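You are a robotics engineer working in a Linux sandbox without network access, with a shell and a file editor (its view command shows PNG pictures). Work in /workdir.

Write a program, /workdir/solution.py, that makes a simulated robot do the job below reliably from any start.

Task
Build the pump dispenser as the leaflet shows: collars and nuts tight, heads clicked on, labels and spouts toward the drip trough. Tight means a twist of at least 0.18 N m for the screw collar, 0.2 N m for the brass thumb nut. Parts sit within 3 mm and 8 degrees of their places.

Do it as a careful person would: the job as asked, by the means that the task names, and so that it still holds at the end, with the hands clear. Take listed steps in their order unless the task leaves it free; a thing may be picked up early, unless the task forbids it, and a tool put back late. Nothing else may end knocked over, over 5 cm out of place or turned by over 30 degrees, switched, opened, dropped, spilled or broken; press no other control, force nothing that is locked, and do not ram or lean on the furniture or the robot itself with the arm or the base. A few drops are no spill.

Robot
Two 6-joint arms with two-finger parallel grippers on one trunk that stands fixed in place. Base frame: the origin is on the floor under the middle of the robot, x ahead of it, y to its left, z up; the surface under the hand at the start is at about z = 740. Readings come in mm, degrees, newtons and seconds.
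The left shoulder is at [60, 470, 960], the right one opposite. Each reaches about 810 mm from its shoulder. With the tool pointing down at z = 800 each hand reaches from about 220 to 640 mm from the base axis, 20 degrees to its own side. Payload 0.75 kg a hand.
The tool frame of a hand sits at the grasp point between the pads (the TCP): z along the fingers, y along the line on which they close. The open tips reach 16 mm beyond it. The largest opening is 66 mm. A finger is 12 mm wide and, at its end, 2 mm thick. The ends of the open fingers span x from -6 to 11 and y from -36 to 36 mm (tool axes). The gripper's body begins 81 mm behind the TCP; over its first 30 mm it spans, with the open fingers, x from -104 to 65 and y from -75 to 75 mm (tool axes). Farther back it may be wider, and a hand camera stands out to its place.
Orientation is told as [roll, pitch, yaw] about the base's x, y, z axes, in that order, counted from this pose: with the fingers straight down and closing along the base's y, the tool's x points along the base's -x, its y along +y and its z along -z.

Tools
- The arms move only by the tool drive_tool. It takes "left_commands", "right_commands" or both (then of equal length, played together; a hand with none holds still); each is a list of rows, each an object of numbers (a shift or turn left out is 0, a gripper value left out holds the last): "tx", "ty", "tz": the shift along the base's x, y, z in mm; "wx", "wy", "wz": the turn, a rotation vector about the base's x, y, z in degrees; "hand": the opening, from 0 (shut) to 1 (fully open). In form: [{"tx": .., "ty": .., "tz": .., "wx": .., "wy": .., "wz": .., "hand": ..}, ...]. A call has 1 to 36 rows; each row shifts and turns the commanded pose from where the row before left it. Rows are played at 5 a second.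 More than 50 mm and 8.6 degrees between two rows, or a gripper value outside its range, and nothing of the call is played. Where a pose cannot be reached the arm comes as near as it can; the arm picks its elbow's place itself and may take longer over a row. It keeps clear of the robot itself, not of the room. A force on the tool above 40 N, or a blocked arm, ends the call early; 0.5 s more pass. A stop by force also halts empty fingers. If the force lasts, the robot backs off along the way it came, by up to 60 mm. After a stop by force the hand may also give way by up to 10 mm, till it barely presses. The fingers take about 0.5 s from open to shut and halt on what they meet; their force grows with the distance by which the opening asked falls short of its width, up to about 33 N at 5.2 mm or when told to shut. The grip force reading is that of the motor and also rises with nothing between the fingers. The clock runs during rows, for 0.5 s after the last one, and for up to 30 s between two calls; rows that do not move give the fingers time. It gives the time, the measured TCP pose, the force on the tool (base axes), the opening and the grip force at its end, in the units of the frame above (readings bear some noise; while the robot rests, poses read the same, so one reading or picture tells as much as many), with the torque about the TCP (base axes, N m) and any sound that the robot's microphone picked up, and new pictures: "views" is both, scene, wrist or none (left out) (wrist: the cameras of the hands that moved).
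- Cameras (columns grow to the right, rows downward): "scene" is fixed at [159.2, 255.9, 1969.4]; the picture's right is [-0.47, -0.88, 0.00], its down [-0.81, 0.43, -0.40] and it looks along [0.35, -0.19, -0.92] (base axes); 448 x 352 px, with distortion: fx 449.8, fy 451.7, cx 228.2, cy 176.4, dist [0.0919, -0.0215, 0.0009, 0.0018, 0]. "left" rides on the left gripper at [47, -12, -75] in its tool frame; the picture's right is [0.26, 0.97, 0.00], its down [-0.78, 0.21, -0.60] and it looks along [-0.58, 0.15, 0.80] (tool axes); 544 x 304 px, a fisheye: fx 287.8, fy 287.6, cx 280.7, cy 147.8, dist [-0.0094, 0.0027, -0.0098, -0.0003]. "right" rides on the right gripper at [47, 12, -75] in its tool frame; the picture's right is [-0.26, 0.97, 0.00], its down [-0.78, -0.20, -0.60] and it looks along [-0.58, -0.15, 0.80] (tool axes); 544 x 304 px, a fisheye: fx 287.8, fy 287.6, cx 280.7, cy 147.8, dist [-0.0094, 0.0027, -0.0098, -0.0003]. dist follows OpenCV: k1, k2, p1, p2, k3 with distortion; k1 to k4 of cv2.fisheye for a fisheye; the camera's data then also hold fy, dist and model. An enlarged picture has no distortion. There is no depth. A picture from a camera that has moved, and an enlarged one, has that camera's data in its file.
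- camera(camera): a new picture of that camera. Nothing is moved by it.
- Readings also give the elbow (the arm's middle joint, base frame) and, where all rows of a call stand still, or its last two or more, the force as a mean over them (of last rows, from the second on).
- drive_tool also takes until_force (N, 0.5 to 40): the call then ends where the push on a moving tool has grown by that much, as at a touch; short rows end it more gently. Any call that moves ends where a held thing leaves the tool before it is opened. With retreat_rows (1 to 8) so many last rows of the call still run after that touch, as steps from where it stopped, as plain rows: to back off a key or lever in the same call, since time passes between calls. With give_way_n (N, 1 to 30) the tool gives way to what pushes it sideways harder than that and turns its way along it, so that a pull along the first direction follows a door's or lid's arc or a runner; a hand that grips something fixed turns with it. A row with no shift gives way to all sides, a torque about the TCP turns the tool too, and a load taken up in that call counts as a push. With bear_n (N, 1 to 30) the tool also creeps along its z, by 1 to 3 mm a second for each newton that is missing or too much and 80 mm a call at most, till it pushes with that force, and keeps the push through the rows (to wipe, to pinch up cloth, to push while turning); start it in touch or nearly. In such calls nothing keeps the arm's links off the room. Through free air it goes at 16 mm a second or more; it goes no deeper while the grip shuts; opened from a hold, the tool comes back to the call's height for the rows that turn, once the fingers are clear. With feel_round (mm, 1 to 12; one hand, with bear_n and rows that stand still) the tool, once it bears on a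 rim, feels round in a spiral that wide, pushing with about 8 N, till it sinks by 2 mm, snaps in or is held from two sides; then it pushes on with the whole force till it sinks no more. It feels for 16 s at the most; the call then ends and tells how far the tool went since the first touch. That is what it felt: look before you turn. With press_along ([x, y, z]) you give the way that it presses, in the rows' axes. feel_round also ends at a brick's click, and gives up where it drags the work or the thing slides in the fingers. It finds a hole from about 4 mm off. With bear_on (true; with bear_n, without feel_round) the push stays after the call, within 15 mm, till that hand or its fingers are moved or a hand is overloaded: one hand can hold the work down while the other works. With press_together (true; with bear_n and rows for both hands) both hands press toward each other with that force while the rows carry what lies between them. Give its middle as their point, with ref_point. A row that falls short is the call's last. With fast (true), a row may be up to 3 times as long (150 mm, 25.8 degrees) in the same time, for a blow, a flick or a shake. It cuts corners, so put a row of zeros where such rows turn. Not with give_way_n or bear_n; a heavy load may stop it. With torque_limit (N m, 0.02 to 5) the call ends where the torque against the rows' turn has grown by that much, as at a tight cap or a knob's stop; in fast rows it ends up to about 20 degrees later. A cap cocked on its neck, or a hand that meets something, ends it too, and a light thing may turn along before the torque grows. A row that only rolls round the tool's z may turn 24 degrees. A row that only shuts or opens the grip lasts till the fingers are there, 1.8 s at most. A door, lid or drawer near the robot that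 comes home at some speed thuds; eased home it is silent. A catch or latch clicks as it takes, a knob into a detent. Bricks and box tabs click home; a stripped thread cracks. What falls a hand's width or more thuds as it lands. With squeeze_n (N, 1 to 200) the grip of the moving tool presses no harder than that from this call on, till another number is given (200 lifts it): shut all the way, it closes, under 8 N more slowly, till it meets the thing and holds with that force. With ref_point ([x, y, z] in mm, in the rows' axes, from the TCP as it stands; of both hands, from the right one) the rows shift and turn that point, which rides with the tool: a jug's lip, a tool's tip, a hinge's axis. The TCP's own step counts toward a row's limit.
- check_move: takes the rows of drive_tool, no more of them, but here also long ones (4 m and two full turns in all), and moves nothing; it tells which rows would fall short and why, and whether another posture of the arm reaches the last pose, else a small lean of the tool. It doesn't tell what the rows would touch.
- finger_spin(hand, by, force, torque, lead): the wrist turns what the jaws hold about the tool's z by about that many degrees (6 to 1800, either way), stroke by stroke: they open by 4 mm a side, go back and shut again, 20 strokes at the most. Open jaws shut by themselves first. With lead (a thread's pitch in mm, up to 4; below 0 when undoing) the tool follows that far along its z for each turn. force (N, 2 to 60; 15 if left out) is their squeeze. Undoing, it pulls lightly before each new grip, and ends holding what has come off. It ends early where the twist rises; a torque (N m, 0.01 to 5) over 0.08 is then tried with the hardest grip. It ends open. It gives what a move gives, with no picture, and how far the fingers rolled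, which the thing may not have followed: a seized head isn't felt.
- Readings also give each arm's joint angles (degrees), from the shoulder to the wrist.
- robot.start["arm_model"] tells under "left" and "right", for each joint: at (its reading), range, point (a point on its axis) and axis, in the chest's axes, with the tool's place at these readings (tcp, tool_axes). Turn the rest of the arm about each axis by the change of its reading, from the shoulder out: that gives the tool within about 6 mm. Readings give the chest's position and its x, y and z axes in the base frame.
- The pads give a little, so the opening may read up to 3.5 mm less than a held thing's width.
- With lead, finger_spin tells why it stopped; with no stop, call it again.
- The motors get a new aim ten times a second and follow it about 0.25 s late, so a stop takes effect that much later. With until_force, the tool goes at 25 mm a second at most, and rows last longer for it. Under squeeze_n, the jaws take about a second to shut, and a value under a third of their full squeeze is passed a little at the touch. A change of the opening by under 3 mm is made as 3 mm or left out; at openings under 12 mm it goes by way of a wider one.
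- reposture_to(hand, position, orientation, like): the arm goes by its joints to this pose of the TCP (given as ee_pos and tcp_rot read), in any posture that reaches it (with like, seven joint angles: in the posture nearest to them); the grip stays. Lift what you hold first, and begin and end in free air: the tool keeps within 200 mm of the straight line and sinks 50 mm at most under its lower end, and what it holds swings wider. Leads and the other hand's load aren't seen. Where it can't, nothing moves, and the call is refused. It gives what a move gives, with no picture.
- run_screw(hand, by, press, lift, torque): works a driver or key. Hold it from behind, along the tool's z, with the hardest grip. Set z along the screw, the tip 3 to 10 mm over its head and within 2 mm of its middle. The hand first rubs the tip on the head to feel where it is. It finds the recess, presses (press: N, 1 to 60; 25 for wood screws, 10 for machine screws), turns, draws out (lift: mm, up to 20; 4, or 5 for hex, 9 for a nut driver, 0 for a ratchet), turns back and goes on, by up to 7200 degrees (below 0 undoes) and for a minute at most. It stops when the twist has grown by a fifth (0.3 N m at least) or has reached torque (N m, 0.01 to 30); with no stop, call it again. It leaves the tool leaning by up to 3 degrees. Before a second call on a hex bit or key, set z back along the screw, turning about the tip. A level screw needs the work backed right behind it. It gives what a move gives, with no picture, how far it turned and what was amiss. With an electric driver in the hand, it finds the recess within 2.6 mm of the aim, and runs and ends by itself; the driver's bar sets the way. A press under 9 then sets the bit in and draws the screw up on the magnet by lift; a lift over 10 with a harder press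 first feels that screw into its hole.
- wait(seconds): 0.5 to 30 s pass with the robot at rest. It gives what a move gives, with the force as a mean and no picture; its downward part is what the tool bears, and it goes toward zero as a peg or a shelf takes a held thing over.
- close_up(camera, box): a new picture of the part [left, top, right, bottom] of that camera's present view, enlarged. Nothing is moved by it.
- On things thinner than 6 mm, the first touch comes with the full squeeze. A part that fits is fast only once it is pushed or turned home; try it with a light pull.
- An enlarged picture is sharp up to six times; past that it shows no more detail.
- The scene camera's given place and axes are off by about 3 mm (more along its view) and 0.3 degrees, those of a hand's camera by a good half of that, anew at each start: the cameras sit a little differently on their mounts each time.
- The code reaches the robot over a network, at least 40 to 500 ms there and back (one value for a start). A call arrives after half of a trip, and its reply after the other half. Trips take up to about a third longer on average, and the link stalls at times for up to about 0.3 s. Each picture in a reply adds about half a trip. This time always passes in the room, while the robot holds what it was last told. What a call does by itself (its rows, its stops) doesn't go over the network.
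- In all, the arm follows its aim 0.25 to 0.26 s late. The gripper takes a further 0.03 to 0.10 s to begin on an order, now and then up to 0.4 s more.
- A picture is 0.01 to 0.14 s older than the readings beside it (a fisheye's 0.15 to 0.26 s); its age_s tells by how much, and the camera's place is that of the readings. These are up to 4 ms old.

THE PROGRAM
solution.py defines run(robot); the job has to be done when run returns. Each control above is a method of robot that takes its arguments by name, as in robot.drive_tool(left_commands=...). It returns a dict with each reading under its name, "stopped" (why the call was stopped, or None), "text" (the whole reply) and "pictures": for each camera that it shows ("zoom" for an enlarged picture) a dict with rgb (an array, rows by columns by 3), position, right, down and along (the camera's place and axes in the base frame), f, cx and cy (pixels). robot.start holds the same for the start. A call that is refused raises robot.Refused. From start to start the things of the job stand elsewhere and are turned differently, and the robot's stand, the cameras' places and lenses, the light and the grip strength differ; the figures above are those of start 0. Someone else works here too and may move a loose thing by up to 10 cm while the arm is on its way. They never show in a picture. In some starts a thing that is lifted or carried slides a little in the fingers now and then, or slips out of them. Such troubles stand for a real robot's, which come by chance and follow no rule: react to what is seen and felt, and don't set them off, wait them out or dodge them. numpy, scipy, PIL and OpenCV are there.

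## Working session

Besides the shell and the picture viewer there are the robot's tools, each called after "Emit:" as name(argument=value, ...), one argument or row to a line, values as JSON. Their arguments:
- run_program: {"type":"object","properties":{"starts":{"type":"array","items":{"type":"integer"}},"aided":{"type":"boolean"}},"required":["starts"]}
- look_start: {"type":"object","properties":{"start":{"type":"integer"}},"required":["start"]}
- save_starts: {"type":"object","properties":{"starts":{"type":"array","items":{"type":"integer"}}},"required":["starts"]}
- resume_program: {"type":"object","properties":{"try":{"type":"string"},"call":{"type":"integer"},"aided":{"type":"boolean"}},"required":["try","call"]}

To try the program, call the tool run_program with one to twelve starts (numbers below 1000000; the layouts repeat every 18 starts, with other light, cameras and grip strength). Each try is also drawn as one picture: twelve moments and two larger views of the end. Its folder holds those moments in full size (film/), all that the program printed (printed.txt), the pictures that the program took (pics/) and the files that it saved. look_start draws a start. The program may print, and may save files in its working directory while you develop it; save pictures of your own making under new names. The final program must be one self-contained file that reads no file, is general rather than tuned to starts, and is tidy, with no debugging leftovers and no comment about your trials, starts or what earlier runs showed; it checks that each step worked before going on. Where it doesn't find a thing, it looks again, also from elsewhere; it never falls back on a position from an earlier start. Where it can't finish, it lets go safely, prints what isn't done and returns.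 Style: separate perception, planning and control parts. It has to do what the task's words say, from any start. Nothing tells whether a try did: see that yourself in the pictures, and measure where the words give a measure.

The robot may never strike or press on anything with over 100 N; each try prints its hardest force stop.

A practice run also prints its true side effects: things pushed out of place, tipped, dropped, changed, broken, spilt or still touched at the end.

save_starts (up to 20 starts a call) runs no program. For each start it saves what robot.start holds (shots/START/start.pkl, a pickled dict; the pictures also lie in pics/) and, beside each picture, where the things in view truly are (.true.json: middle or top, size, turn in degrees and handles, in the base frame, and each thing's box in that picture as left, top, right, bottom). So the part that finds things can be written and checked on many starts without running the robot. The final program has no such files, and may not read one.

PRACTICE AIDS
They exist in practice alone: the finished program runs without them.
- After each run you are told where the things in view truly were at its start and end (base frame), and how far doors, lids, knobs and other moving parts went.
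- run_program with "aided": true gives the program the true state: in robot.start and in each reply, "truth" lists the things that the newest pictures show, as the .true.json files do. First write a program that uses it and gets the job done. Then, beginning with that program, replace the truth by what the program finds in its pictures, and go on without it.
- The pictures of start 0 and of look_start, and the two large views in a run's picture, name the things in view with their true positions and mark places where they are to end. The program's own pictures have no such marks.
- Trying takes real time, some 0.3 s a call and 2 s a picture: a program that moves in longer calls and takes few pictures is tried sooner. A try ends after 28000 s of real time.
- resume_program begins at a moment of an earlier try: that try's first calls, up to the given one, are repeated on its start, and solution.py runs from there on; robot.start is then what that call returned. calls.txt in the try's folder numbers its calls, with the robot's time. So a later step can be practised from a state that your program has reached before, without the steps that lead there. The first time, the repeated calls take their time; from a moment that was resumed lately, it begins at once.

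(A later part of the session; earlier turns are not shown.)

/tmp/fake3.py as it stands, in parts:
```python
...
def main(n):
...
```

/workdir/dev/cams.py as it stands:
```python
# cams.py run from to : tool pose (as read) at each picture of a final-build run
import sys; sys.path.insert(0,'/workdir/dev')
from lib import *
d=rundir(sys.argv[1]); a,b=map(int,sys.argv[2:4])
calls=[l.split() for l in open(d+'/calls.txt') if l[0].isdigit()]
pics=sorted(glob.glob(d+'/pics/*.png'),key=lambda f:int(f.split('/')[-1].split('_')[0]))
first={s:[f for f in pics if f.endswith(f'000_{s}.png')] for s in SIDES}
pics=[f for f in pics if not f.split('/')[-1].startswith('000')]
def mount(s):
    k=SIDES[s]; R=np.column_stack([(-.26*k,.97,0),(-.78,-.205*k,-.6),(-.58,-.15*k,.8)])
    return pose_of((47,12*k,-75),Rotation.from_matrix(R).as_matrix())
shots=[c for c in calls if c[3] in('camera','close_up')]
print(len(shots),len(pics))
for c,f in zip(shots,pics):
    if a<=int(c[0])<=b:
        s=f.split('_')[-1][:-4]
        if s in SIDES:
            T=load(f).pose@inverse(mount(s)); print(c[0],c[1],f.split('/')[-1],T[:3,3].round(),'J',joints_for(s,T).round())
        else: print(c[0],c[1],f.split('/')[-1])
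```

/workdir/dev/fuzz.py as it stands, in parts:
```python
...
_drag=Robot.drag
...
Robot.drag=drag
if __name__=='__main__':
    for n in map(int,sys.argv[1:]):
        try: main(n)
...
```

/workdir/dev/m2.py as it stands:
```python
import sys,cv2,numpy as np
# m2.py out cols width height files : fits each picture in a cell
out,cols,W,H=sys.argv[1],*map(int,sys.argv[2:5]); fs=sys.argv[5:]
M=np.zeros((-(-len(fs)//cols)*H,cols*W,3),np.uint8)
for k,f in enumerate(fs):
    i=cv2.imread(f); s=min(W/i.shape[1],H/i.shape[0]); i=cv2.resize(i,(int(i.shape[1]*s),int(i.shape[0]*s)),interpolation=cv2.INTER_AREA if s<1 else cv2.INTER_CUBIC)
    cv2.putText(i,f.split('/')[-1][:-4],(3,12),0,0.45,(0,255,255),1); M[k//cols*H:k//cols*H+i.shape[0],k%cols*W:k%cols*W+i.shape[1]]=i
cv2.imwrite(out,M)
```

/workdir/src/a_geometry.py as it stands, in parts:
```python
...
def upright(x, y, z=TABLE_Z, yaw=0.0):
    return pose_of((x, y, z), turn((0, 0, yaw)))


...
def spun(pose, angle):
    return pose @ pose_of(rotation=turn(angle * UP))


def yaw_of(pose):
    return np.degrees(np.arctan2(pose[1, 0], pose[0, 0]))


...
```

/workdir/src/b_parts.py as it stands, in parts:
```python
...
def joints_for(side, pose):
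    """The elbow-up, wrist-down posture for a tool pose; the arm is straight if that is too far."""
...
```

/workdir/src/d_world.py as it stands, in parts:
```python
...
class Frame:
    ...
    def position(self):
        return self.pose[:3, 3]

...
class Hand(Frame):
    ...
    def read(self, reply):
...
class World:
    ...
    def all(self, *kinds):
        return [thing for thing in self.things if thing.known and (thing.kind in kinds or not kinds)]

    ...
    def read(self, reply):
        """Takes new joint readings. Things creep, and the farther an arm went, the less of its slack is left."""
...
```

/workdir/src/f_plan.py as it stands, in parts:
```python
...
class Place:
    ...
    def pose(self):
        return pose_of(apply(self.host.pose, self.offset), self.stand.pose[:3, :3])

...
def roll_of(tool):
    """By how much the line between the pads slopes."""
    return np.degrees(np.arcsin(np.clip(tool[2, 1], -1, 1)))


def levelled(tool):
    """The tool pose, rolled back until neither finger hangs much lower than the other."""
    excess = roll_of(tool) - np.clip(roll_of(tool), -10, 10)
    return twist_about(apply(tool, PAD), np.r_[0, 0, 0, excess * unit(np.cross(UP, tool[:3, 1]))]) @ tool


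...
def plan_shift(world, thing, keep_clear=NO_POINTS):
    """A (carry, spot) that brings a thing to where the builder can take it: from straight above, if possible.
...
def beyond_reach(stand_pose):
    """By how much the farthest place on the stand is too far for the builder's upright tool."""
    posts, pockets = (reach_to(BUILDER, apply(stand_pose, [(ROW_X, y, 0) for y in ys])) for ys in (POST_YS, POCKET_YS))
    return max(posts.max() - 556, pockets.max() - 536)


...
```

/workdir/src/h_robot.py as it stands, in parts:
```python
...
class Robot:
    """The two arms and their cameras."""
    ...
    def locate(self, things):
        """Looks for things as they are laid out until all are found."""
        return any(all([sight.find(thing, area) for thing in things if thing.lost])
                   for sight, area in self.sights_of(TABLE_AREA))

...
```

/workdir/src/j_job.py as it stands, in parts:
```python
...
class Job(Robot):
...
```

```bash
cd /workdir && cat > dev/t141.py <<'E'
import sys
exec(open('/workdir/dev/fuzz.py').read().replace("if __name__=='__main__':\n    for n","if False:\n    for n"))
def drag(s,st,d):
    _drag(s,st,d)
    if beyond_reach(st.pose)<10: st.local=upright(360,125,-13)
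Robot.drag=drag
_steps=Job.steps
Job.steps=lambda s:_steps(s)[:12]
main(15)
pickle.dump(None,open('/tmp/x','wb'))
w=J.world; bar=J.bar
print('bar',bar.position.round(),yaw_of(bar.pose))
for t in w.all():
    if t.parent is None: print(t.kind.name,t.position.round(),round(yaw_of(t.pose)))
h=w.hands['right']
rng=np.random.default_rng(1)
for k in range(8):
    for hh in w.hands.values(): hh.calibration[:6]=rng.normal(size=6)*(1.1,.7,.9,2.8,2.2,2); hh.locate()
    t0=time.time(); p=plan_shift(w,bar)
    if not p: print('none'); continue
    c,spot=p; T=bar.pose@c.grip
    print(c.hand.side,round(c.cost,1),c.handle.width,'roll',round(roll_of(T)),'J',joints_for('right',T).round(),'spot',spot[:2,3].round(),round(yaw_of(spot)),'J',[joints_for('right',levelled(spun(spot,s)@c.grip)).round() for s in (0,180)],round(time.time()-t0,1))
E
OMP_NUM_THREADS=1 python dev/t141.py
```

```text
== 15  o  o  L:sham(0.3 t0)  >  L:cond(0.3 t0)  >  L:trou(1.3 t12)  >  DRAG left c4.3 y-0 t32 [-120.    0.]  DRAG left c4.5 y-3 t24 [-25. 117.] SETBACK the stand cannot be brought into reach

   sim 135s calls 56 cpu 6s
bar [ 717. -238.  758.] 23.70204442465463
leaflet [744. 134. 740.] 0
bar rest [ 717. -238.  740.] 24
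stand [360. 125. -13.] 0
shampoo flask [525. 500. 740.] 20
body wash flask [397. 430. 740.] 5
tube rack [555. 321. 740.] -8
locking bar [ 717. -238.  758.] 24
conditioner flask [375. 560. 740.] -100
drip trough [585. 590. 740.] -93
pump head [ 589. -211.  740.] 12
pump head [ 549. -155.  740.] 9
pump head [ 452. -139.  740.] 24
screw collar [ 438. -264.  740.] 74
screw collar [ 366. -135.  740.] -26
screw collar [336. -42. 740.] 67
thumb nut [ 582. -326.  740.] 130
thumb nut [ 621. -374.  740.] -17
right 5.8 10 roll 30 J [18. 64. 44.  4. 42. 82.] spot [275. -20.] 9 J [array([ 69.,  41.,  89., -12.,  45., 159.]), array([ 60.,  51.,  69.,   9.,  66., -42.])] 0.1
right 6.0 10 roll 30 J [18. 64. 44.  4. 42. 82.] spot [275. -20.] 9 J [array([ 69.,  41.,  89., -12.,  45., 159.]), array([ 60.,  51.,  69.,   9.,  66., -42.])] 0.1
right 11.4 10 roll 30 J [18. 64. 44.  4. 42. 82.] spot [475.   0.] 9 J [array([ 51.,  66.,  39.,  -7.,  68., 135.]), array([ 46.,  80.,  11.,   6.,  97., -52.])] 0.3
right 5.9 10 roll 30 J [18. 64. 44.  4. 42. 82.] spot [275. -20.] 9 J [array([ 69.,  41.,  89., -12.,  45., 159.]), array([ 60.,  51.,  69.,   9.,  66., -42.])] 0.1
right 5.8 10 roll 30 J [18. 64. 44.  4. 42. 82.] spot [275. -20.] 9 J [array([ 69.,  41.,  89., -12.,  45., 159.]), array([ 60.,  51.,  69.,   9.,  66., -42.])] 0.1
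right 5.8 10 roll 30 J [18. 64. 44.  4. 42. 82.] spot [275. -20.] 9 J [array([ 69.,  41.,  89., -12.,  45., 159.]), array([ 60.,  51.,  69.,   9.,  66., -42.])] 0.1
right 5.9 10 roll 30 J [18. 64. 44.  4. 42. 82.] spot [275. -20.] 9 J [array([ 69.,  41.,  89., -12.,  45., 159.]), array([ 60.,  51.,  69.,   9.,  66., -42.])] 0.1
right 5.7 10 roll 30 J [18. 64. 44.  4. 42. 82.] spot [275. -20.] 9 J [array([ 69.,  41.,  89., -12.,  45., 159.]), array([ 60.,  51.,  69.,   9.,  66., -42.])] 0.1/workdir/src/f_plan.py:307: RuntimeWarning: overflow encountered in multiply
  gaps = cell * cv2.distanceTransform(free, cv2.DIST_L2, 5)
```

```bash
cd /workdir && sed -i 's/upright(360,125,-13)/upright(360,125,yaw=-13)/' dev/t141.py && OMP_NUM_THREADS=1 python dev/t141.py 2>&1 | cut -c1-400; grep -n "def upright" -A4 src/*.py; grep -n "BAR\b" src/b_parts.py; grep -n "TABLE_AREA =\|TABLE_TOP =" src/*.py
```

```text
/workdir/src/f_plan.py:307: RuntimeWarning: overflow encountered in multiply
  gaps = cell * cv2.distanceTransform(free, cv2.DIST_L2, 5)
== 15  o  o  L:sham(0.3 t0)  >  L:cond(0.3 t0)  >  L:trou(1.3 t12)  >  DRAG left c4.3 y-0 t32 [-120.    0.]  DRAG left c4.5 y-3 t24 [-25. 117.]  L:trou(6.4 t0)   ! ['stand -0.1']  o ! ['stand -1.9']  o  o  L:sham(0.4 t0)    o  o  L:cond(0.3 t0)    o  o  L:body(0.4 t0)    o  L:tube(3.0 t0)    L:tube(3.0 t0)    L:tube(3.1 t0)    R:coll(0.5 t0)  x265  L:coll(2.9 t36)  >  L:coll(1.5 t0)    L:coll(1.6 
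   sim 537s calls 244 cpu 51s
bar [ 717. -238.  758.] 23.70204442465463
leaflet [744. 134. 740.] 0
bar rest [ 717. -238.  740.] 24
stand [360. 125. 740.] -13
tube rack [555. 321. 740.] -8
locking bar [ 717. -238.  758.] 24
pump head [ 589. -211.  740.] 12
pump head [ 549. -155.  740.] 9
pump head [ 452. -139.  740.] 24
thumb nut [ 582. -326.  740.] 130
thumb nut [ 621. -374.  740.] -17
right 12.4 10 roll 30 J [18. 64. 44.  4. 42. 82.] spot [485.   0.] 9 J [array([ 51.,  69.,  33.,  -7.,  71., 134.]), array([ 46.,  80.,  11.,   6.,  97., -53.])] 1.4
right 12.6 10 roll 30 J [18. 64. 44.  4. 42. 82.] spot [485.   0.] 9 J [array([ 51.,  69.,  33.,  -7.,  71., 134.]), array([ 46.,  80.,  11.,   6.,  97., -53.])] 1.5
right 12.8 10 roll 30 J [18. 64. 44.  4. 42. 82.] spot [485.   0.] 9 J [array([ 51.,  69.,  33.,  -7.,  71., 134.]), array([ 46.,  80.,  11.,   6.,  97., -53.])] 1.4
right 12.8 10 roll 30 J [18. 64. 44.  4. 42. 82.] spot [485.   0.] 9 J [array([ 51.,  69.,  33.,  -7.,  71., 134.]), array([ 46.,  80.,  11.,   6.,  97., -53.])] 1.5
right 12.9 10 roll 30 J [18. 64. 44.  4. 42. 82.] spot [485.   0.] 9 J [array([ 51.,  69.,  33.,  -7.,  71., 134.]), array([ 46.,  80.,  11.,   6.,  97., -53.])] 1.5
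right 12.4 10 roll 30 J [18. 64. 44.  4. 42. 82.] spot [485.   0.] 9 J [array([ 51.,  69.,  33.,  -7.,  71., 134.]), array([ 46.,  80.,  11.,   6.,  97., -53.])] 1.5
right 12.7 10 roll 30 J [18. 64. 44.  4. 42. 82.] spot [485.   0.] 9 J [array([ 51.,  69.,  33.,  -7.,  71., 134.]), array([ 46.,  80.,  11.,   6.,  97., -53.])] 1.4
right 12.5 10 roll 30 J [18. 64. 44.  4. 42. 82.] spot [485.   0.] 9 J [array([ 51.,  69.,  33.,  -7.,  71., 134.]), array([ 46.,  80.,  11.,   6.,  97., -53.])] 1.4
src/a_geometry.py:55:def upright(x, y, z=TABLE_Z, yaw=0.0):
src/a_geometry.py-56-    return pose_of((x, y, z), turn((0, 0, yaw)))
src/a_geometry.py-57-
src/a_geometry.py-58-
src/a_geometry.py-59-def inverse(pose):
174:BAR = Kind("locking bar", bar_shape(), GREY, 180,
src/a_geometry.py:24:TABLE_AREA = np.array([(225.0, -570.0), (830.0, 630.0)])      # where things are laid out
src/a_geometry.py:25:TABLE_TOP = np.array([(200.0, -650.0), (900.0, 700.0)])       # where they may roll
```

```bash
cd /workdir && sed -n 95,261p src/c_view.py; cat runs/046_start106/printed.txt | uniq -c; tail -3 runs/046_start106/calls.txt
```

```text
def in_sight(eye, points, screens):
    """Which points none of the (shape, pose) screens hides from the eye."""
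    distance = np.linalg.norm(points - eye, axis=1)
    rays, free = unit(points - eye), np.ones(len(points), bool)
    for shape, pose in screens:
        middle = apply(pose, shape.middle) - eye
        near = free & (middle @ middle - (rays @ middle) ** 2 < shape.radius ** 2)
        if near.any():
            depth = shape.depth(apply(inverse(pose), eye), rays[near] @ pose[:3, :3])
            free[near] = depth > distance[near] - 0.3
    return free


def outline(view, camera, bodies, screens=()):
    """Projects the edges of (shape, pose) bodies, leaving out what bodies or screens cover."""
    eye, to_camera, columns = camera[:3, 3], inverse(camera), []
    for number, (shape, pose) in enumerate(bodies):
        local_eye = apply(inverse(pose), eye)
        points, across = shape.edges(local_eye)
        polarity = np.zeros(len(points))
        if shape.dark:
            for side in (-1, 1):
                rays = unit(points + side * 0.8 * across - local_eye)
                polarity -= side * np.isfinite(shape.depth(local_eye, rays))
        pixels, ahead, beside = (view.project(apply(to_camera @ pose, points + step))
                                 for step in (0, 0.3 * shape.tangents, 0.3 * across))
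        normals = unit((ahead - pixels)[:, ::-1] * (1, -1))
        normals *= np.sign(np.sum(normals * (beside - pixels), axis=1, keepdims=True))
        index = np.flatnonzero(view.shows(pixels) & ((polarity != 0) | (not shape.dark)))
        columns.append((apply(pose, points[index]), pixels[index], normals[index], polarity[index],
                        np.full(len(index), number), index))
    seen = Outline(*(np.concatenate(column) for column in zip(*columns)))
    return seen.only(in_sight(eye, seen.points, [*bodies, *screens]))


def find_edges(view, seen, reach):
    """For each outline point: the offset to the best edge along its normal, and its clarity."""
    steps = np.arange(-np.ceil(reach) - 2, np.ceil(reach) + 3)
    line = seen.pixels[:, None] + steps[None, :, None] * seen.normals[:, None]
    along = seen.normals[:, None, ::-1] * (1, -1)
    profile = sum(view.sample(line + side * along) for side in (-1.5, 0, 1.5)) / 3
    slope = (profile[:, 2:] - profile[:, :-2]) / 2
    polarity = seen.polarity[:, None]
    strength = np.where(polarity == 0, np.linalg.norm(slope, axis=2), polarity * slope[..., 0] / 1.5)
    before, peak, after = strength[:, :-2], strength[:, 1:-1], strength[:, 2:]
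    offsets = steps[2:-2] + 0.5 * (before - after) / np.minimum(before - 2 * peak + after, -1e-6)
    clarity = np.where((peak >= before) & (peak > after), np.clip((peak - 0.5) / (np.abs(peak) + 0.7), 0, 1), 0)
    best = np.argmax(clarity * np.exp(-(steps[2:-2] / reach) ** 2), axis=1)
    rows = np.arange(len(seen))
    return np.clip(offsets[rows, best], -reach - 1, reach + 1), clarity[rows, best]


@dataclass
class Match:
    """How bodies have to move to lie on a picture's edges."""
    motion: np.ndarray
    pivot: np.ndarray
    information: np.ndarray     # inverse covariance of the twist about the pivot
    pull: np.ndarray            # information times the twist that the edges alone ask for
    seen: Outline
    agreement: np.ndarray       # 0 to 1 for each point

    @property
    def quality(self):
        return self.agreement.sum() / (len(self.seen) + 3)


def edge_slopes(view, camera, seen, pivot):
    """By how many pixels each edge point moves along its normal for each unit of twist."""
    to_camera = inverse(camera)
    slopes = np.column_stack([
        np.sum((view.project(apply(to_camera, seen.points + 0.1 * axis)) - seen.pixels) * seen.normals, 1) * 10
        for axis in np.eye(3)])
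    return np.c_[slopes, np.radians(np.cross(seen.points - pivot, slopes))]


def refine(view, camera, bodies, pivot, covariance, screens=(), twist=None, reaches=(6, 4, 3, 2, 2)):
    """Moves the bodies onto the nearest edges; the covariance tells how far they may be off."""
    prior = np.linalg.inv(covariance)
    twist = np.zeros(6) if twist is None else np.array(twist, float)
    for reach in reaches:
        motion = twist_about(pivot, twist)
        seen = outline(view, camera, [(shape, motion @ pose) for shape, pose in bodies], screens)
        if len(seen) < 6:
            return Match(motion, pivot, np.zeros((6, 6)), np.zeros(6), seen, np.zeros(len(seen)))
        offsets, clarity = find_edges(view, seen, reach)
        slopes = edge_slopes(view, camera, seen, pivot + twist[:3])
        step = np.zeros(6)
        for scale in (0.8, 0.5, 0.35):
            weights = clarity / (1 + ((offsets - slopes @ step) / (scale * reach)) ** 2) ** 2
            information = slopes.T @ (weights[:, None] * slopes)
            step = np.linalg.solve(information + prior, slopes.T @ (weights * offsets) - prior @ twist)
        twist += step
    agreement = np.minimum(2 * clarity, 1) * np.exp(-((offsets - slopes @ step) / 1.2) ** 2)
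    return Match(twist_about(pivot, twist), pivot, information, (information + prior) @ twist, seen, agreement)


DIRECTIONS = 12


def edge_maps(view):
    """How clearly each pixel lies near an edge of each direction: any edge, then dark to bright."""
    if view.maps is None:
        du, dv = (cv2.Sobel(view.lab, cv2.CV_32F, *order, scale=1 / 8) for order in ((1, 0), (0, 1)))
        uu, vv, uv = (du * du).sum(2), (dv * dv).sum(2), (du * dv).sum(2)
        strength = np.sqrt(np.hypot(uu - vv, 2 * uv))
        crest = strength / (cv2.dilate(strength, np.ones((5, 5))) + 1e-3)
        clarity = np.clip((strength - 0.5) / (strength + 0.7), 0, 1) * crest
        angle, light_angle = 0.5 * np.arctan2(2 * uv, uu - vv), np.arctan2(dv[..., 0], du[..., 0])
        light = np.hypot(du[..., 0], dv[..., 0])
        light = light / (light + 3) * crest
        steps = (np.arange(2 * DIRECTIONS) * np.pi / DIRECTIONS).astype(np.float32)
        layers = [clarity * np.square(np.square(np.square(np.cos(angle - a)))) for a in steps[:DIRECTIONS]]
        layers += [light * np.square(np.square(np.maximum(np.cos(light_angle - a), 0))) for a in steps]
        view.maps = np.stack([np.pad(np.where(view.hidden, np.float32(0.1),
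                                              cv2.blur(cv2.dilate(layer, np.ones((3, 3))), (3, 3))),
                                     1, constant_values=0.1) for layer in layers])
    return view.maps


def search(view, camera, bodies, pivot, spans, variants=(np.zeros(6),), screens=(), keep=3):
    """Tries each variant twist with all shares (-1 to 1) of the two span twists; gives the best."""
    maps, to_camera, found = edge_maps(view), inverse(camera), []
    for variant in variants:
        motion = twist_about(pivot, variant)
        seen = outline(view, camera, [(shape, motion @ pose) for shape, pose in bodies], screens)
        if len(seen) < 8:
            continue
        seen = seen.only(np.unique(np.linspace(0, len(seen) - 1, 350).astype(int)))
        flows = [10 * (view.project(apply(to_camera @ twist_about(pivot, span / 10), seen.points)) - seen.pixels)
                 for span in spans]
        counts = [int(np.clip(np.median(np.linalg.norm(flow, axis=1)) / 2, 1, 35)) for flow in flows]
        a, b = np.meshgrid(*(np.linspace(-1, 1, 2 * count + 1, dtype=np.float32) for count in counts))
        u, v = (np.clip(seen.pixels[:, i] + 1.5 + a[..., None] * flows[0][:, i] + b[..., None] * flows[1][:, i],
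                        0, view.size[i] + 1).astype(int) for i in (0, 1))
        facing = seen.normals * np.where(seen.polarity < 0, -1, 1)[:, None]
        layer = np.round(np.arctan2(facing[:, 1], facing[:, 0]) * DIRECTIONS / np.pi).astype(int)
        layer = np.where(seen.polarity == 0, layer % DIRECTIONS, DIRECTIONS + layer % (2 * DIRECTIONS))
        score = maps[layer, v, u].sum(2) / np.float32(len(seen) + 5)
        for i, j in np.argwhere((score >= cv2.dilate(score, np.ones((5, 5)))) & (score > 0.8 * score.max())):
            found.append((score[i, j], variant + a[i, j] * spans[0] + b[i, j] * spans[1]))
    return [twist for _, twist in sorted(found, key=lambda item: -item[0])[:keep]]


def match(view, camera, bodies, pivot, covariance, spans, variants=(np.zeros(6),), screens=(), keep=3):
    """A wide search, then the best of the refined candidates."""
    twists = search(view, camera, bodies, pivot, np.array(spans, float), variants, screens, keep)
    return max((refine(view, camera, bodies, pivot, covariance, screens, twist) for twist in twists or [None]),
               key=lambda result: result.quality)


def fit(view, camera, bodies, screens, seen, pivot, covariance):
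    """Matches bodies, searching as widely as the covariance of their twist calls for."""
    root = np.linalg.cholesky(covariance)
    _, spread, directions = np.linalg.svd(edge_slopes(view, camera, seen, pivot) @ root, full_matrices=False)
    spread, directions = spread / np.sqrt(len(seen)), directions @ root.T
    if spread[0] < 1.2:
        return refine(view, camera, bodies, pivot, covariance, screens, reaches=(4, 3, 2))
    counts = np.minimum(np.round(spread[2:4] * 0.8), (4, 2)).astype(int)
    shares = itertools.product(*(2.5 * np.arange(-count, count + 1) / (count + 0.5) for count in counts))
    variants = [np.array(share) @ directions[2:4] for share in shares]
    part = view.crop(seen.pixels, 6 * spread[0] + 12)
    return match(part, camera, bodies, pivot, covariance, 3 * directions[:2], variants, screens, 2 + counts[1])


      1 solution.py:1590: RuntimeWarning: overflow encountered in multiply
      1   gaps = cell * cv2.distanceTransform(free, cv2.DIST_L2, 5)
      1 Trying again, as the screw collar is not where it was.
      2 Trying again, as the locking bar slipped out of the fingers.
     17 Trying again, as the locking bar cannot be found.
      1 Giving up, as the locking bar cannot be found.
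      1 Not done: locking bar, thumb nut, thumb nut, pump head, pump head, pump head.
2025 4302.4 s drive_tool
2026 4302.6 s camera
2027 4307.0 s drive_tool
```

```bash
cd /workdir && cat dev/foot.py; sed -n 1,200p dev/lib.py | cut -c1-220 | grep -n "^def \|^class "
```

```text
# ---------------------------------------------------------------- development harness
import pickle, time, os, traceback
np.set_printoptions(suppress=True, linewidth=200, precision=1)
_L = dict(n=0, t=0, job=None, step=0, truth=None)
os.makedirs('ov', exist_ok=True); os.makedirs('ck', exist_ok=True)
def log(*a):
    with open('log.txt', 'a') as f: print(f"{_L['n']:4d} {_L['t']:5.0f}", *a, file=f)
def short(t): return t.kind.name.split()[0 if t.kind in FLASKS else -1][:5]
class _Proxy:
    def __init__(s, r): s._r = r; s.start = r.start; s.Refused = r.Refused
    def __getattr__(s, name):
        def f(**k):
            key = next((a for a in k if 'commands' in a), None); hand = key and _L['job'].world.hands[key[:-9]]
            if key and _L.get('drop') is not None and hand.held:
                rows, n = k[key], _L['drop']; _L['drop'] -= len(rows) + 3
                if _L['drop'] < 0:
                    _L['drop'] = None; n = min(n, len(rows) - 1, 33); w = min((hand.opening + 9) / 66, 1)
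                    r = f(**{**k, key: rows[:n] + [dict(x, hand=w) for x in (rows[n:] + [{}])[:2]]})
                    log('INJECTED DROP', short(hand.held), r[hand.side + '_ee_pos'])
                    return dict(f(**{key: [dict(hand=0)]}), stopped='injected')
            elif key: _L['drop'] = None
            try: r = getattr(s._r, name)(**k)
            except s.Refused as e: log('REFUSED', name, e); raise
            _L['n'] += 1; _L['t'] = r.get('time', _L['t']); _L['last'] = r if 'time' in r else _L.get('last')
            if r.get('truth'): _L['truth'] = r['truth']
            with open('replies.pkl', 'ab') as o: pickle.dump((_L['n'], name, k, {a: b for a, b in r.items() if a != 'pictures'}), o)
            extra = [l for l in r['text'].split('\n') if l and not l.startswith(('left_', 'right_', 'time', 'chest', 'left joints', 'right joints', 'stops so', 'truth'))]
            if extra and name not in ('camera', 'close_up'): log('  >', name, {a: b for a, b in k.items() if 'comm' not in a and name != 'reposture_to'} or '', ' | '.join(extra)[:330])
            return r
        return f
_G = {k: v for k, v in globals().items() if isinstance(v, Kind) or isinstance(v, type) and v.__module__ == Kind.__module__}
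class _P(pickle.Pickler):
    def persistent_id(s, o):
        if isinstance(o, _Proxy): return 'robot'
        if isinstance(o, (Kind, type)): return next((k for k, v in _G.items() if v is o), None)
def checkpoint(name, *args):
    with open(f"ck/{_L['n']}.pkl", 'wb') as f: _P(f).dump((_L['job'], _L['step'], name, args))
def hook(cls, name, before=None, after=None):
    old = getattr(cls, name, None)
    if old is None: return
    def new(s, *a, **k):
        x = before(s, *a, **k) if before else None
        r = old(s, *a, **k)
        if after: after(s, r, x, *a, **k)
        return r
    setattr(cls, name, new)
def _overlay(sight, s=2):
    v = sight.view; im = cv2.resize(v.rgb[..., ::-1], None, fx=s, fy=s, interpolation=cv2.INTER_CUBIC)
    for t, q in sight.quality.items():
        if t.lost: continue
        seen = outline(v, sight.camera.pose, [t.body], sight.screens(t))
        for p in seen.pixels: cv2.circle(im, tuple(np.round(((p + .5) * s - .5) * 16).astype(int)), 12, (0, 255, 0) if q > .5 else (0, 0, 255), -1, cv2.LINE_AA, 4)
    cv2.imwrite(f"ov/{_L['n']:03d}.jpg", im)
def _pre(s, *w):
    ov, s.world.overview = s.world.overview, None; lab, s.view.lab = s.view.lab, None
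    with open(f"ck/s{_L['n']}.pkl", 'wb') as f: _P(f).dump((s, w))
    s.world.overview, s.view.lab = ov, lab
    return time.process_time(), {t: inverse(s.camera.pose) @ t.pose for t in w}
def _post(s, r, x, *w):
    o = ''
    for t in dict.fromkeys(w):
        d = twist_between(s.camera.pose @ x[1][t], t.pose)
        o += f" {short(t)} {s.quality.get(t, -1):.2f} d{np.linalg.norm(d[:3]):.1f}/{np.linalg.norm(d[3:]):.1f}"
    log(f'  look {time.process_time() - x[0]:.1f}s', o, '|', ' '.join(f'{short(t)[:3]}{q * 100:.0f}' for t, q in s.quality.items() if t not in w)); _overlay(s)
hook(Sight, 'track', _pre, _post)
hook(Sight, 'find', None, lambda s, r, x, t, *a, **k: (log('  find', short(t), r and f'{s.quality[t]:.2f}', t.position.round(), round(yaw_of(t.pose)), round(tilt_of(t.pose))) if _L['step'] or not r else 0, _overlay(s, 1)))
hook(Sight, 'recall', None, lambda s, r, x, t: log('  recall', short(t), r, round(s.quality.get(t, -1), 2)) if t in s.quality else 0)
hook(Sight, 'calibrate', lambda s: s.camera.local, lambda s, r, x: log('  mount', twist_between(x, s.camera.local)))
def _went(s, r, x, postures, pace=45, opening=None, push=None, **k):
    free = push is None
    e = twist_between(tool_pose(s.side, postures[-1]), tool_pose(s.side, s.hand.joints)); d = np.linalg.norm(s.hand.position - x)
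    log(f"  move {s.side[0]} {d:.0f}{'' if free else ' touch'} err", e, '' if free else _L['last'][s.side + '_ft_force'], '' if free else f'tw {s.hand.twist:.2f}')
hook(Arm, 'follow', lambda s, *a, **k: s.hand.position, _went)
hook(Arm, 'set_opening', None, lambda s, r, x, o, *a, **k: log('  opening', o, *a, s.hand.opening, _L['last'][s.side + '_gripper_force']))
hook(Robot, 'pick', lambda s, c: log('PICK', c.hand.side, short(c.thing), c.thing.position.round(), f'cost {c.cost:.1f} tilt {180 - tilt_of(c.grip):.0f}'))
def _arm_drop(s, c):
    rng = _L.setdefault('rng', np.random.default_rng(int(abs(s.robot.start['left_ee_pos'][0]) * 10) + _L['n']))
    n = _L.setdefault('drops', {}); name = short(c.thing)
    if name in CFG.get('drop', '') and rng.random() < CFG.get('p', 40) / 100 and n.get(name, 0) < (1 if c.thing.kind in FLASKS + (BAR, TROUGH) else 2):
        n[name] = n.get(name, 0) + 1; _L['next_drop'] = int(rng.integers(3, CFG.get('rows', 20)))
hook(Robot, 'pick', _arm_drop)
hook(Robot, 'grasp', None, lambda s, r, x, c: _L.update(drop=_L.pop('next_drop', None)))
hook(Robot, 'set_down', lambda s, a, p: a.hand.held, lambda s, r, x, a, p: log('SETDOWN', x.position[:2], 'LOST' if x.lost else ''))
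hook(Robot, 'drag', lambda s, st, d: log('DRAG', d.hand.side, st.position, round(yaw_of(st.pose)), d.shift, f'tilt {180 - tilt_of(d.hook):.0f} y {d.hook[1, 3]:.0f}'), lambda s, r, x, st, d: log('  stand', st.position, round(yaw_of(st.pose)), round(beyond_reach(st.pose))))
hook(Setback, '__init__', lambda s, *a: log('SETBACK', *a))
def _off(place, thing): return place.miss(thing)
hook(Place, 'miss', None, lambda s, r, x, t: log('  miss', r, _tr(s)) if traceback.extract_stack()[-3].name != '_off' else 0)
hook(Robot, 'insert', lambda s, a, p: (log('INSERT', short(p), 'ck'), checkpoint('_ins', a, p)))
Job._ins = lambda s, a, p: (s.insert(a, p), s.fasten(p), s.check(p))
Job._fin = lambda s, p: (s.fasten(p), s.check(p))
Job.parts = property(lambda s: s.laid_out + s.tubes)
hook(Job, 'fasten', lambda s, p: (log('FINISH', short(p), 'ck', _off(p, p.thing)[:3]), checkpoint('_fin', p)))
hook(Job, 'recover', lambda s: (log('RECOVER ck', [short(t) for t in s.parts if t.lost]), checkpoint(None)) if any(t.lost or t.parent in s.world.hands.values() for t in s.parts) else 0)
hook(Robot, 'read_label', lambda s, f: yaw_of(f.pose), lambda s, r, x, f: log('  label', short(f), round(x), '->', round(yaw_of(f.pose))))
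def _fatal(s, *a):
    if 'cannot be found' in a[0] or 'not found' in a[0]: raise RuntimeError(a[0])
hook(Setback, '__init__', None, lambda s, r, x, *a: _fatal(s, *a))
def _tr(place):
    c = [t for t in _L['truth'] or [] if place.kind.name in t['name'] and np.linalg.norm(t['centre'][:2] - place.pose[:2, 3]) < 35]
    return f"T {c[0]['foot_top_z'][0]:.0f} y{c[0]['yaw']:.0f} t{c[0]['tilt']:.0f}" if c else ''
def _truth(place):
    T = {}
    for t in _L['truth'] or []: T.setdefault(t['name'], []).append(t)
    st = T.get('dispenser stand')
    if st:
        P = inverse(upright(*st[0]['centre'][:2], yaw=st[0]['yaw'] + 90))
        for n in T:
            if place.kind.name in n: log('  truth', [(apply(P, t['centre'])[:2].round(1).tolist(), t['foot_top_z'], round(wrap(t['yaw'] - st[0]['yaw']))) for t in T[n] if np.linalg.norm(apply(P, t['centre'])[:2]) < 125])
def migrate(world, run):
    if int(run[:3]) > 26: return
    st = [t for t in world.things if t.kind is STAND][0]; st.local = st.local @ pose_of((3, 0, 0))
    for t in world.things:
        if t.parent is st: t.local = pose_of((-3, 0, 0)) @ t.local
        if t.handle and not hasattr(t.handle, 'release'): t.handle = t.kind.handles[0]
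def run(robot):
    robot = _Proxy(robot); name = None
    if CFG.get('resume'):
        class U(pickle.Unpickler):
            def persistent_load(s, k): return robot if k == 'robot' else _G[k]
        job, first, name, args = U(open(CFG['resume'], 'rb')).load(); _L['n'] = CFG['call']; _L['last'] = robot.start
        migrate(job.world, CFG['resume'].split('/')[3])
        for t in job.world.things:
            if t.handle: t.handle = min(t.kind.handles, key=lambda h: np.abs(np.subtract(h.point, t.handle.point)).sum())
        for p, q in zip(job.places, leaflet_places(job.stand)): p.offset, p.rims, p.proud, p.sides, p.leeway = q.offset, q.rims, q.proud, q.sides, q.leeway
        log('resumed; drift', [np.abs(np.delete(robot.start[h + '_joint angles'], 2) - job.world.hands[h].joints).max().round(2) for h in SIDES]); job.world.read(robot.start)
    else: job, first = Job(robot), 0
    _L['job'] = job
    try:
        for i, step in enumerate(job.steps()):
            if i < first or i in CFG.get('skip', ()): continue
            _L['step'] = i; log('STEP', i, 'ck'); checkpoint(None)
            if i > CFG.get('until', 99): break
            if name and i == first:
                try: getattr(job, name)(*args); step = None
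                except Setback:
                    if CFG.get('strict'): raise
            if step: job.attempt(step) if hasattr(job, 'attempt') and not CFG.get('strict') else step()
            if 2 <= i < 2 + len(job.places): p = job.places[i - 2]; log('DONE', short(p), _off(p, p.thing)); _truth(p)
    except Exception as e:
        log(traceback.format_exc()[-700:] if not isinstance(e, Setback) else 'GAVE UP'); print('FAILED', repr(e))
    if hasattr(job, 'wind_up') and 'until' not in CFG: job.wind_up()
    log('END', *[f'{h.side} {h.calibration}' for h in job.world.hands.values()])
5:def load(f):
7:def overlay(sight,s=1,things=None):
15:def truth(s):
27:class _U(pickle.Unpickler):
29:def rundir(run): return sorted(glob.glob(f'/workdir/runs/{run}*'))[-1]
30:def migrate(world, run):
36:def sight_at(run, n):
41:def sight_numbers(run): return sorted(int(f.split('/s')[-1][:-4]) for f in glob.glob(rundir(run) + '/ck/s*.pkl'))
42:def replies(run):
48:def topview(world, im=None, col=None):
57:def replay(run, a, b, each):
66:def full(run):
```

```bash
cd /workdir && python dev/cams.py 046_start106 400 640 | awk '{print}' | cut -c1-100 | head -120
```

```text
944 944
401 731.5 449_left.png [465. 314. 893.] J [21. 20. 95.  0. 64.  9.]
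404 740.8 452_left.png [388.  45. 798.] J [ 52.  47.  68.   0.  64. -48.]
406 743.3 454_left.png [391.  50. 775.] J [ 52.  49.  68.   0.  62. -49.]
408 745.3 456_left.png [393.  47. 777.] J [ 52.  49.  68.   0.  62. -50.]
410 747.6 458_left.png [392.  46. 762.] J [ 52.  51.  68.   0.  61. -50.]
414 757.9 462_left.png [480. 247. 934.] J [ 27.  25.  79.   1.  75. 160.]
416 760.5 464_left.png [478. 247. 924.] J [ 28.  25.  81.   1.  73. 161.]
419 764.9 467_left.png [478. 246. 910.] J [ 28.  26.  82.   1.  70. 161.]
421 767.1 469_left.png [478. 247. 909.] J [ 28.  26.  83.   1.  70. 161.]
424 771.5 473_left.png [477. 247. 886.] J [ 28.  27.  85.   1.  67. 161.]
432 788.9 481_left.png [479. 245. 871.] J [ 28.  29.  85.   1.  65. 160.]
440 806.8 489_left.png [477. 244. 869.] J [ 28.  29.  85.   0.  64. 160.]
448 823.6 498_left.png [478. 246. 867.] J [ 28.  29.  86.   0.  64. 160.]
462 846.0 512_left.png [474. 249. 891.] J [28. 27. 85.  0. 68. 74.]
465 853.5 515_left.png [333. 159. 796.] J [ 49.  27. 105.   0.  47.   2.]
467 856.3 518_left.png [336. 159. 776.] J [ 48.  30. 105.   0.  44.   1.]
469 858.9 520_left.png [335. 159. 762.] J [ 48.  32. 106.   0.  41.   1.]
473 867.0 524_left.png [488. 180. 936.] J [ 34.  33.  65.   1.  81. 160.]
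475 869.6 526_left.png [486. 180. 924.] J [ 34.  34.  66.   1.  80. 160.]
478 873.6 529_left.png [488. 180. 910.] J [ 34.  35.  67.   1.  78. 160.]
481 878.2 532_left.png [487. 180. 887.] J [ 34.  36.  69.   0.  74. 160.]
489 895.6 540_left.png [487. 182. 871.] J [ 34.  37.  72.   0.  71. 160.]
497 912.9 549_left.png [487. 179. 868.] J [ 34.  37.  71.   0.  71. 160.]
505 929.9 557_left.png [485. 180. 866.] J [ 34.  37.  72.   0.  70. 160.]
517 948.6 569_left.png [485. 181. 893.] J [34. 35. 70. -0. 74. 87.]
522 960.4 575_right.png [ 621. -238.  808.] J [ 24.  56.  47.  -4.  67. -56.]
524 962.9 577_right.png [ 624. -237.  788.] J [ 24.  59.  46.  -4.  65. -56.]
526 965.0 579_right.png [ 628. -236.  776.] J [ 24.  60.  46.  -4.  63. -55.]
528 966.9 581_right.png [ 626. -237.  775.] J [ 24.  61.  46.  -4.  64. -55.]
532 975.8 585_right.png [380.  53. 780.] J [ 59.  60.  45.  -3.  65. -65.]
536 981.9 589_right.png [386.  44. 782.] J [ 58.  59.  48.  -3.  64. -67.]
541 996.0 594_left.png [388.  44. 791.] J [52. 48. 68.  0. 64.  2.]
543 998.9 596_left.png [390.  47. 767.] J [52. 50. 68.  1. 61.  2.]
545 1001.0 598_left.png [390.  46. 758.] J [52. 51. 68.  0. 60.  2.]
553 1015.3 607_zoom.png
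556 1023.2 610_left.png [391.  52. 790.] J [52. 47. 69.  0. 63. -3.]
558 1026.1 612_left.png [392.  52. 769.] J [51. 49. 69.  1. 61. -4.]
560 1028.2 614_left.png [392.  53. 757.] J [51. 51. 69.  1. 60. -4.]
564 1035.7 618_left.png [474. 245. 925.] J [28. 25. 81.  0. 74. 38.]
570 1047.2 624_zoom.png
573 1055.1 627_zoom.png
574 1055.4 628_zoom.png
575 1055.8 629_zoom.png
576 1056.1 630_zoom.png
577 1056.4 631_zoom.png
578 1056.7 632_zoom.png
579 1057.0 633_zoom.png
580 1057.3 634_zoom.png
581 1057.6 636_zoom.png
582 1057.9 637_zoom.png
583 1058.2 638_zoom.png
584 1058.5 639_zoom.png
585 1058.8 640_zoom.png
586 1059.2 641_zoom.png
587 1059.5 642_zoom.png
589 1067.1 644_left.png [421. 291. 953.] J [26. 10. 97.  1. 71. -1.]
591 1073.8 646_left.png [240. 310. 955.] J [ 41. -20. 131.   1.  66.  -3.]
593 1077.9 648_left.png [406. 458. 953.] J [  2.   0. 111.   0.  68.  -2.]
595 1083.0 650_left.png [437. 108. 954.] J [44. 34. 60.  0. 84. -0.]
597 1089.8 652_left.png [548. 304. 986.] J [18. 24. 71.  1. 73. -2.]
600 1101.3 655_right.png [233. 160. 955.] J [74. 44. 49.  2. 57.  1.]
603 1112.8 658_left.png [260. 120. 952.] J [60. 10. 97.  1. 71. -1.]
605 1120.1 661_left.png [606. 457. 956.] J [ 1. 40. 49.  0. 89. -1.]
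607 1124.5 663_left.png [535. 161. 955.] J [33. 29. 71.  1. 58. -2.]
609 1130.8 665_left.png [406. 621. 955.] J [-24.   5. 104.   0.  68.  -2.]
611 1134.9 667_right.png [ 426. -221.  955.] J [33. 18. 86.  2. 75.  1.]
614 1142.5 670_left.png [ 663.  312. 1001.] J [14. 44. 35.  1. 78. -0.]
616 1148.8 672_left.png [213. 600. 955.] J [-40. -29. 137.   0.  69.  -4.]
618 1153.3 674_left.png [606. 627. 953.] J [-16.  49.  34.  -0.  96.   0.]
620 1157.2 676_right.png [ 246. -235.  955.] J [ 51.  -8. 120.   1.  67.   0.]
623 1163.9 679_left.png [695. 459. 951.] J [ 1. 47. 39.  1. 72. -1.]
626 1171.9 682_right.png [ 587. -227.  939.] J [24. 41. 52.  2. 75.  1.]
629 1180.5 686_left.png [645. 178. 955.] J [26. 43. 49.  1. 56. -1.]
631 1185.0 688_left.png [655. 603. 998.] J [-13.  39.  45.   1.  74.  -1.]
633 1189.6 690_right.png [ 629. -273.  955.] J [18. 31. 71.  3. 47.  0.]
635 1194.2 692_right.png [ 407. -394.  959.] J [ 11.   1. 108.   2.  69.  -0.]
638 1204.1 695_left.png [ 237. -129. 1002.] J [73. 44. 36.  0. 77. -0.]
```

```bash
cd /workdir && rm -f view/a.png; P=runs/046_start106/pics; python dev/m2.py view/a.png 3 544 330 $P/618_left.png $P/624_zoom.png $P/644_left.png $P/652_left.png $P/663_left.png $P/650_left.png; sed -n 560,575p runs/046_start106/calls.txt
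```

```text
560 1028.2 s camera
561 1030.0 s drive_tool
562 1031.9 s drive_tool
563 1035.5 s drive_tool
564 1035.7 s camera
565 1039.2 s drive_tool
566 1041.8 s drive_tool
567 1042.7 s reposture_to
568 1045.4 s drive_tool
569 1047.0 s drive_tool
570 1047.2 s close_up
571 1052.2 s drive_tool
572 1054.9 s drive_tool
573 1055.1 s close_up
574 1055.4 s close_up
575 1055.8 s close_up
```

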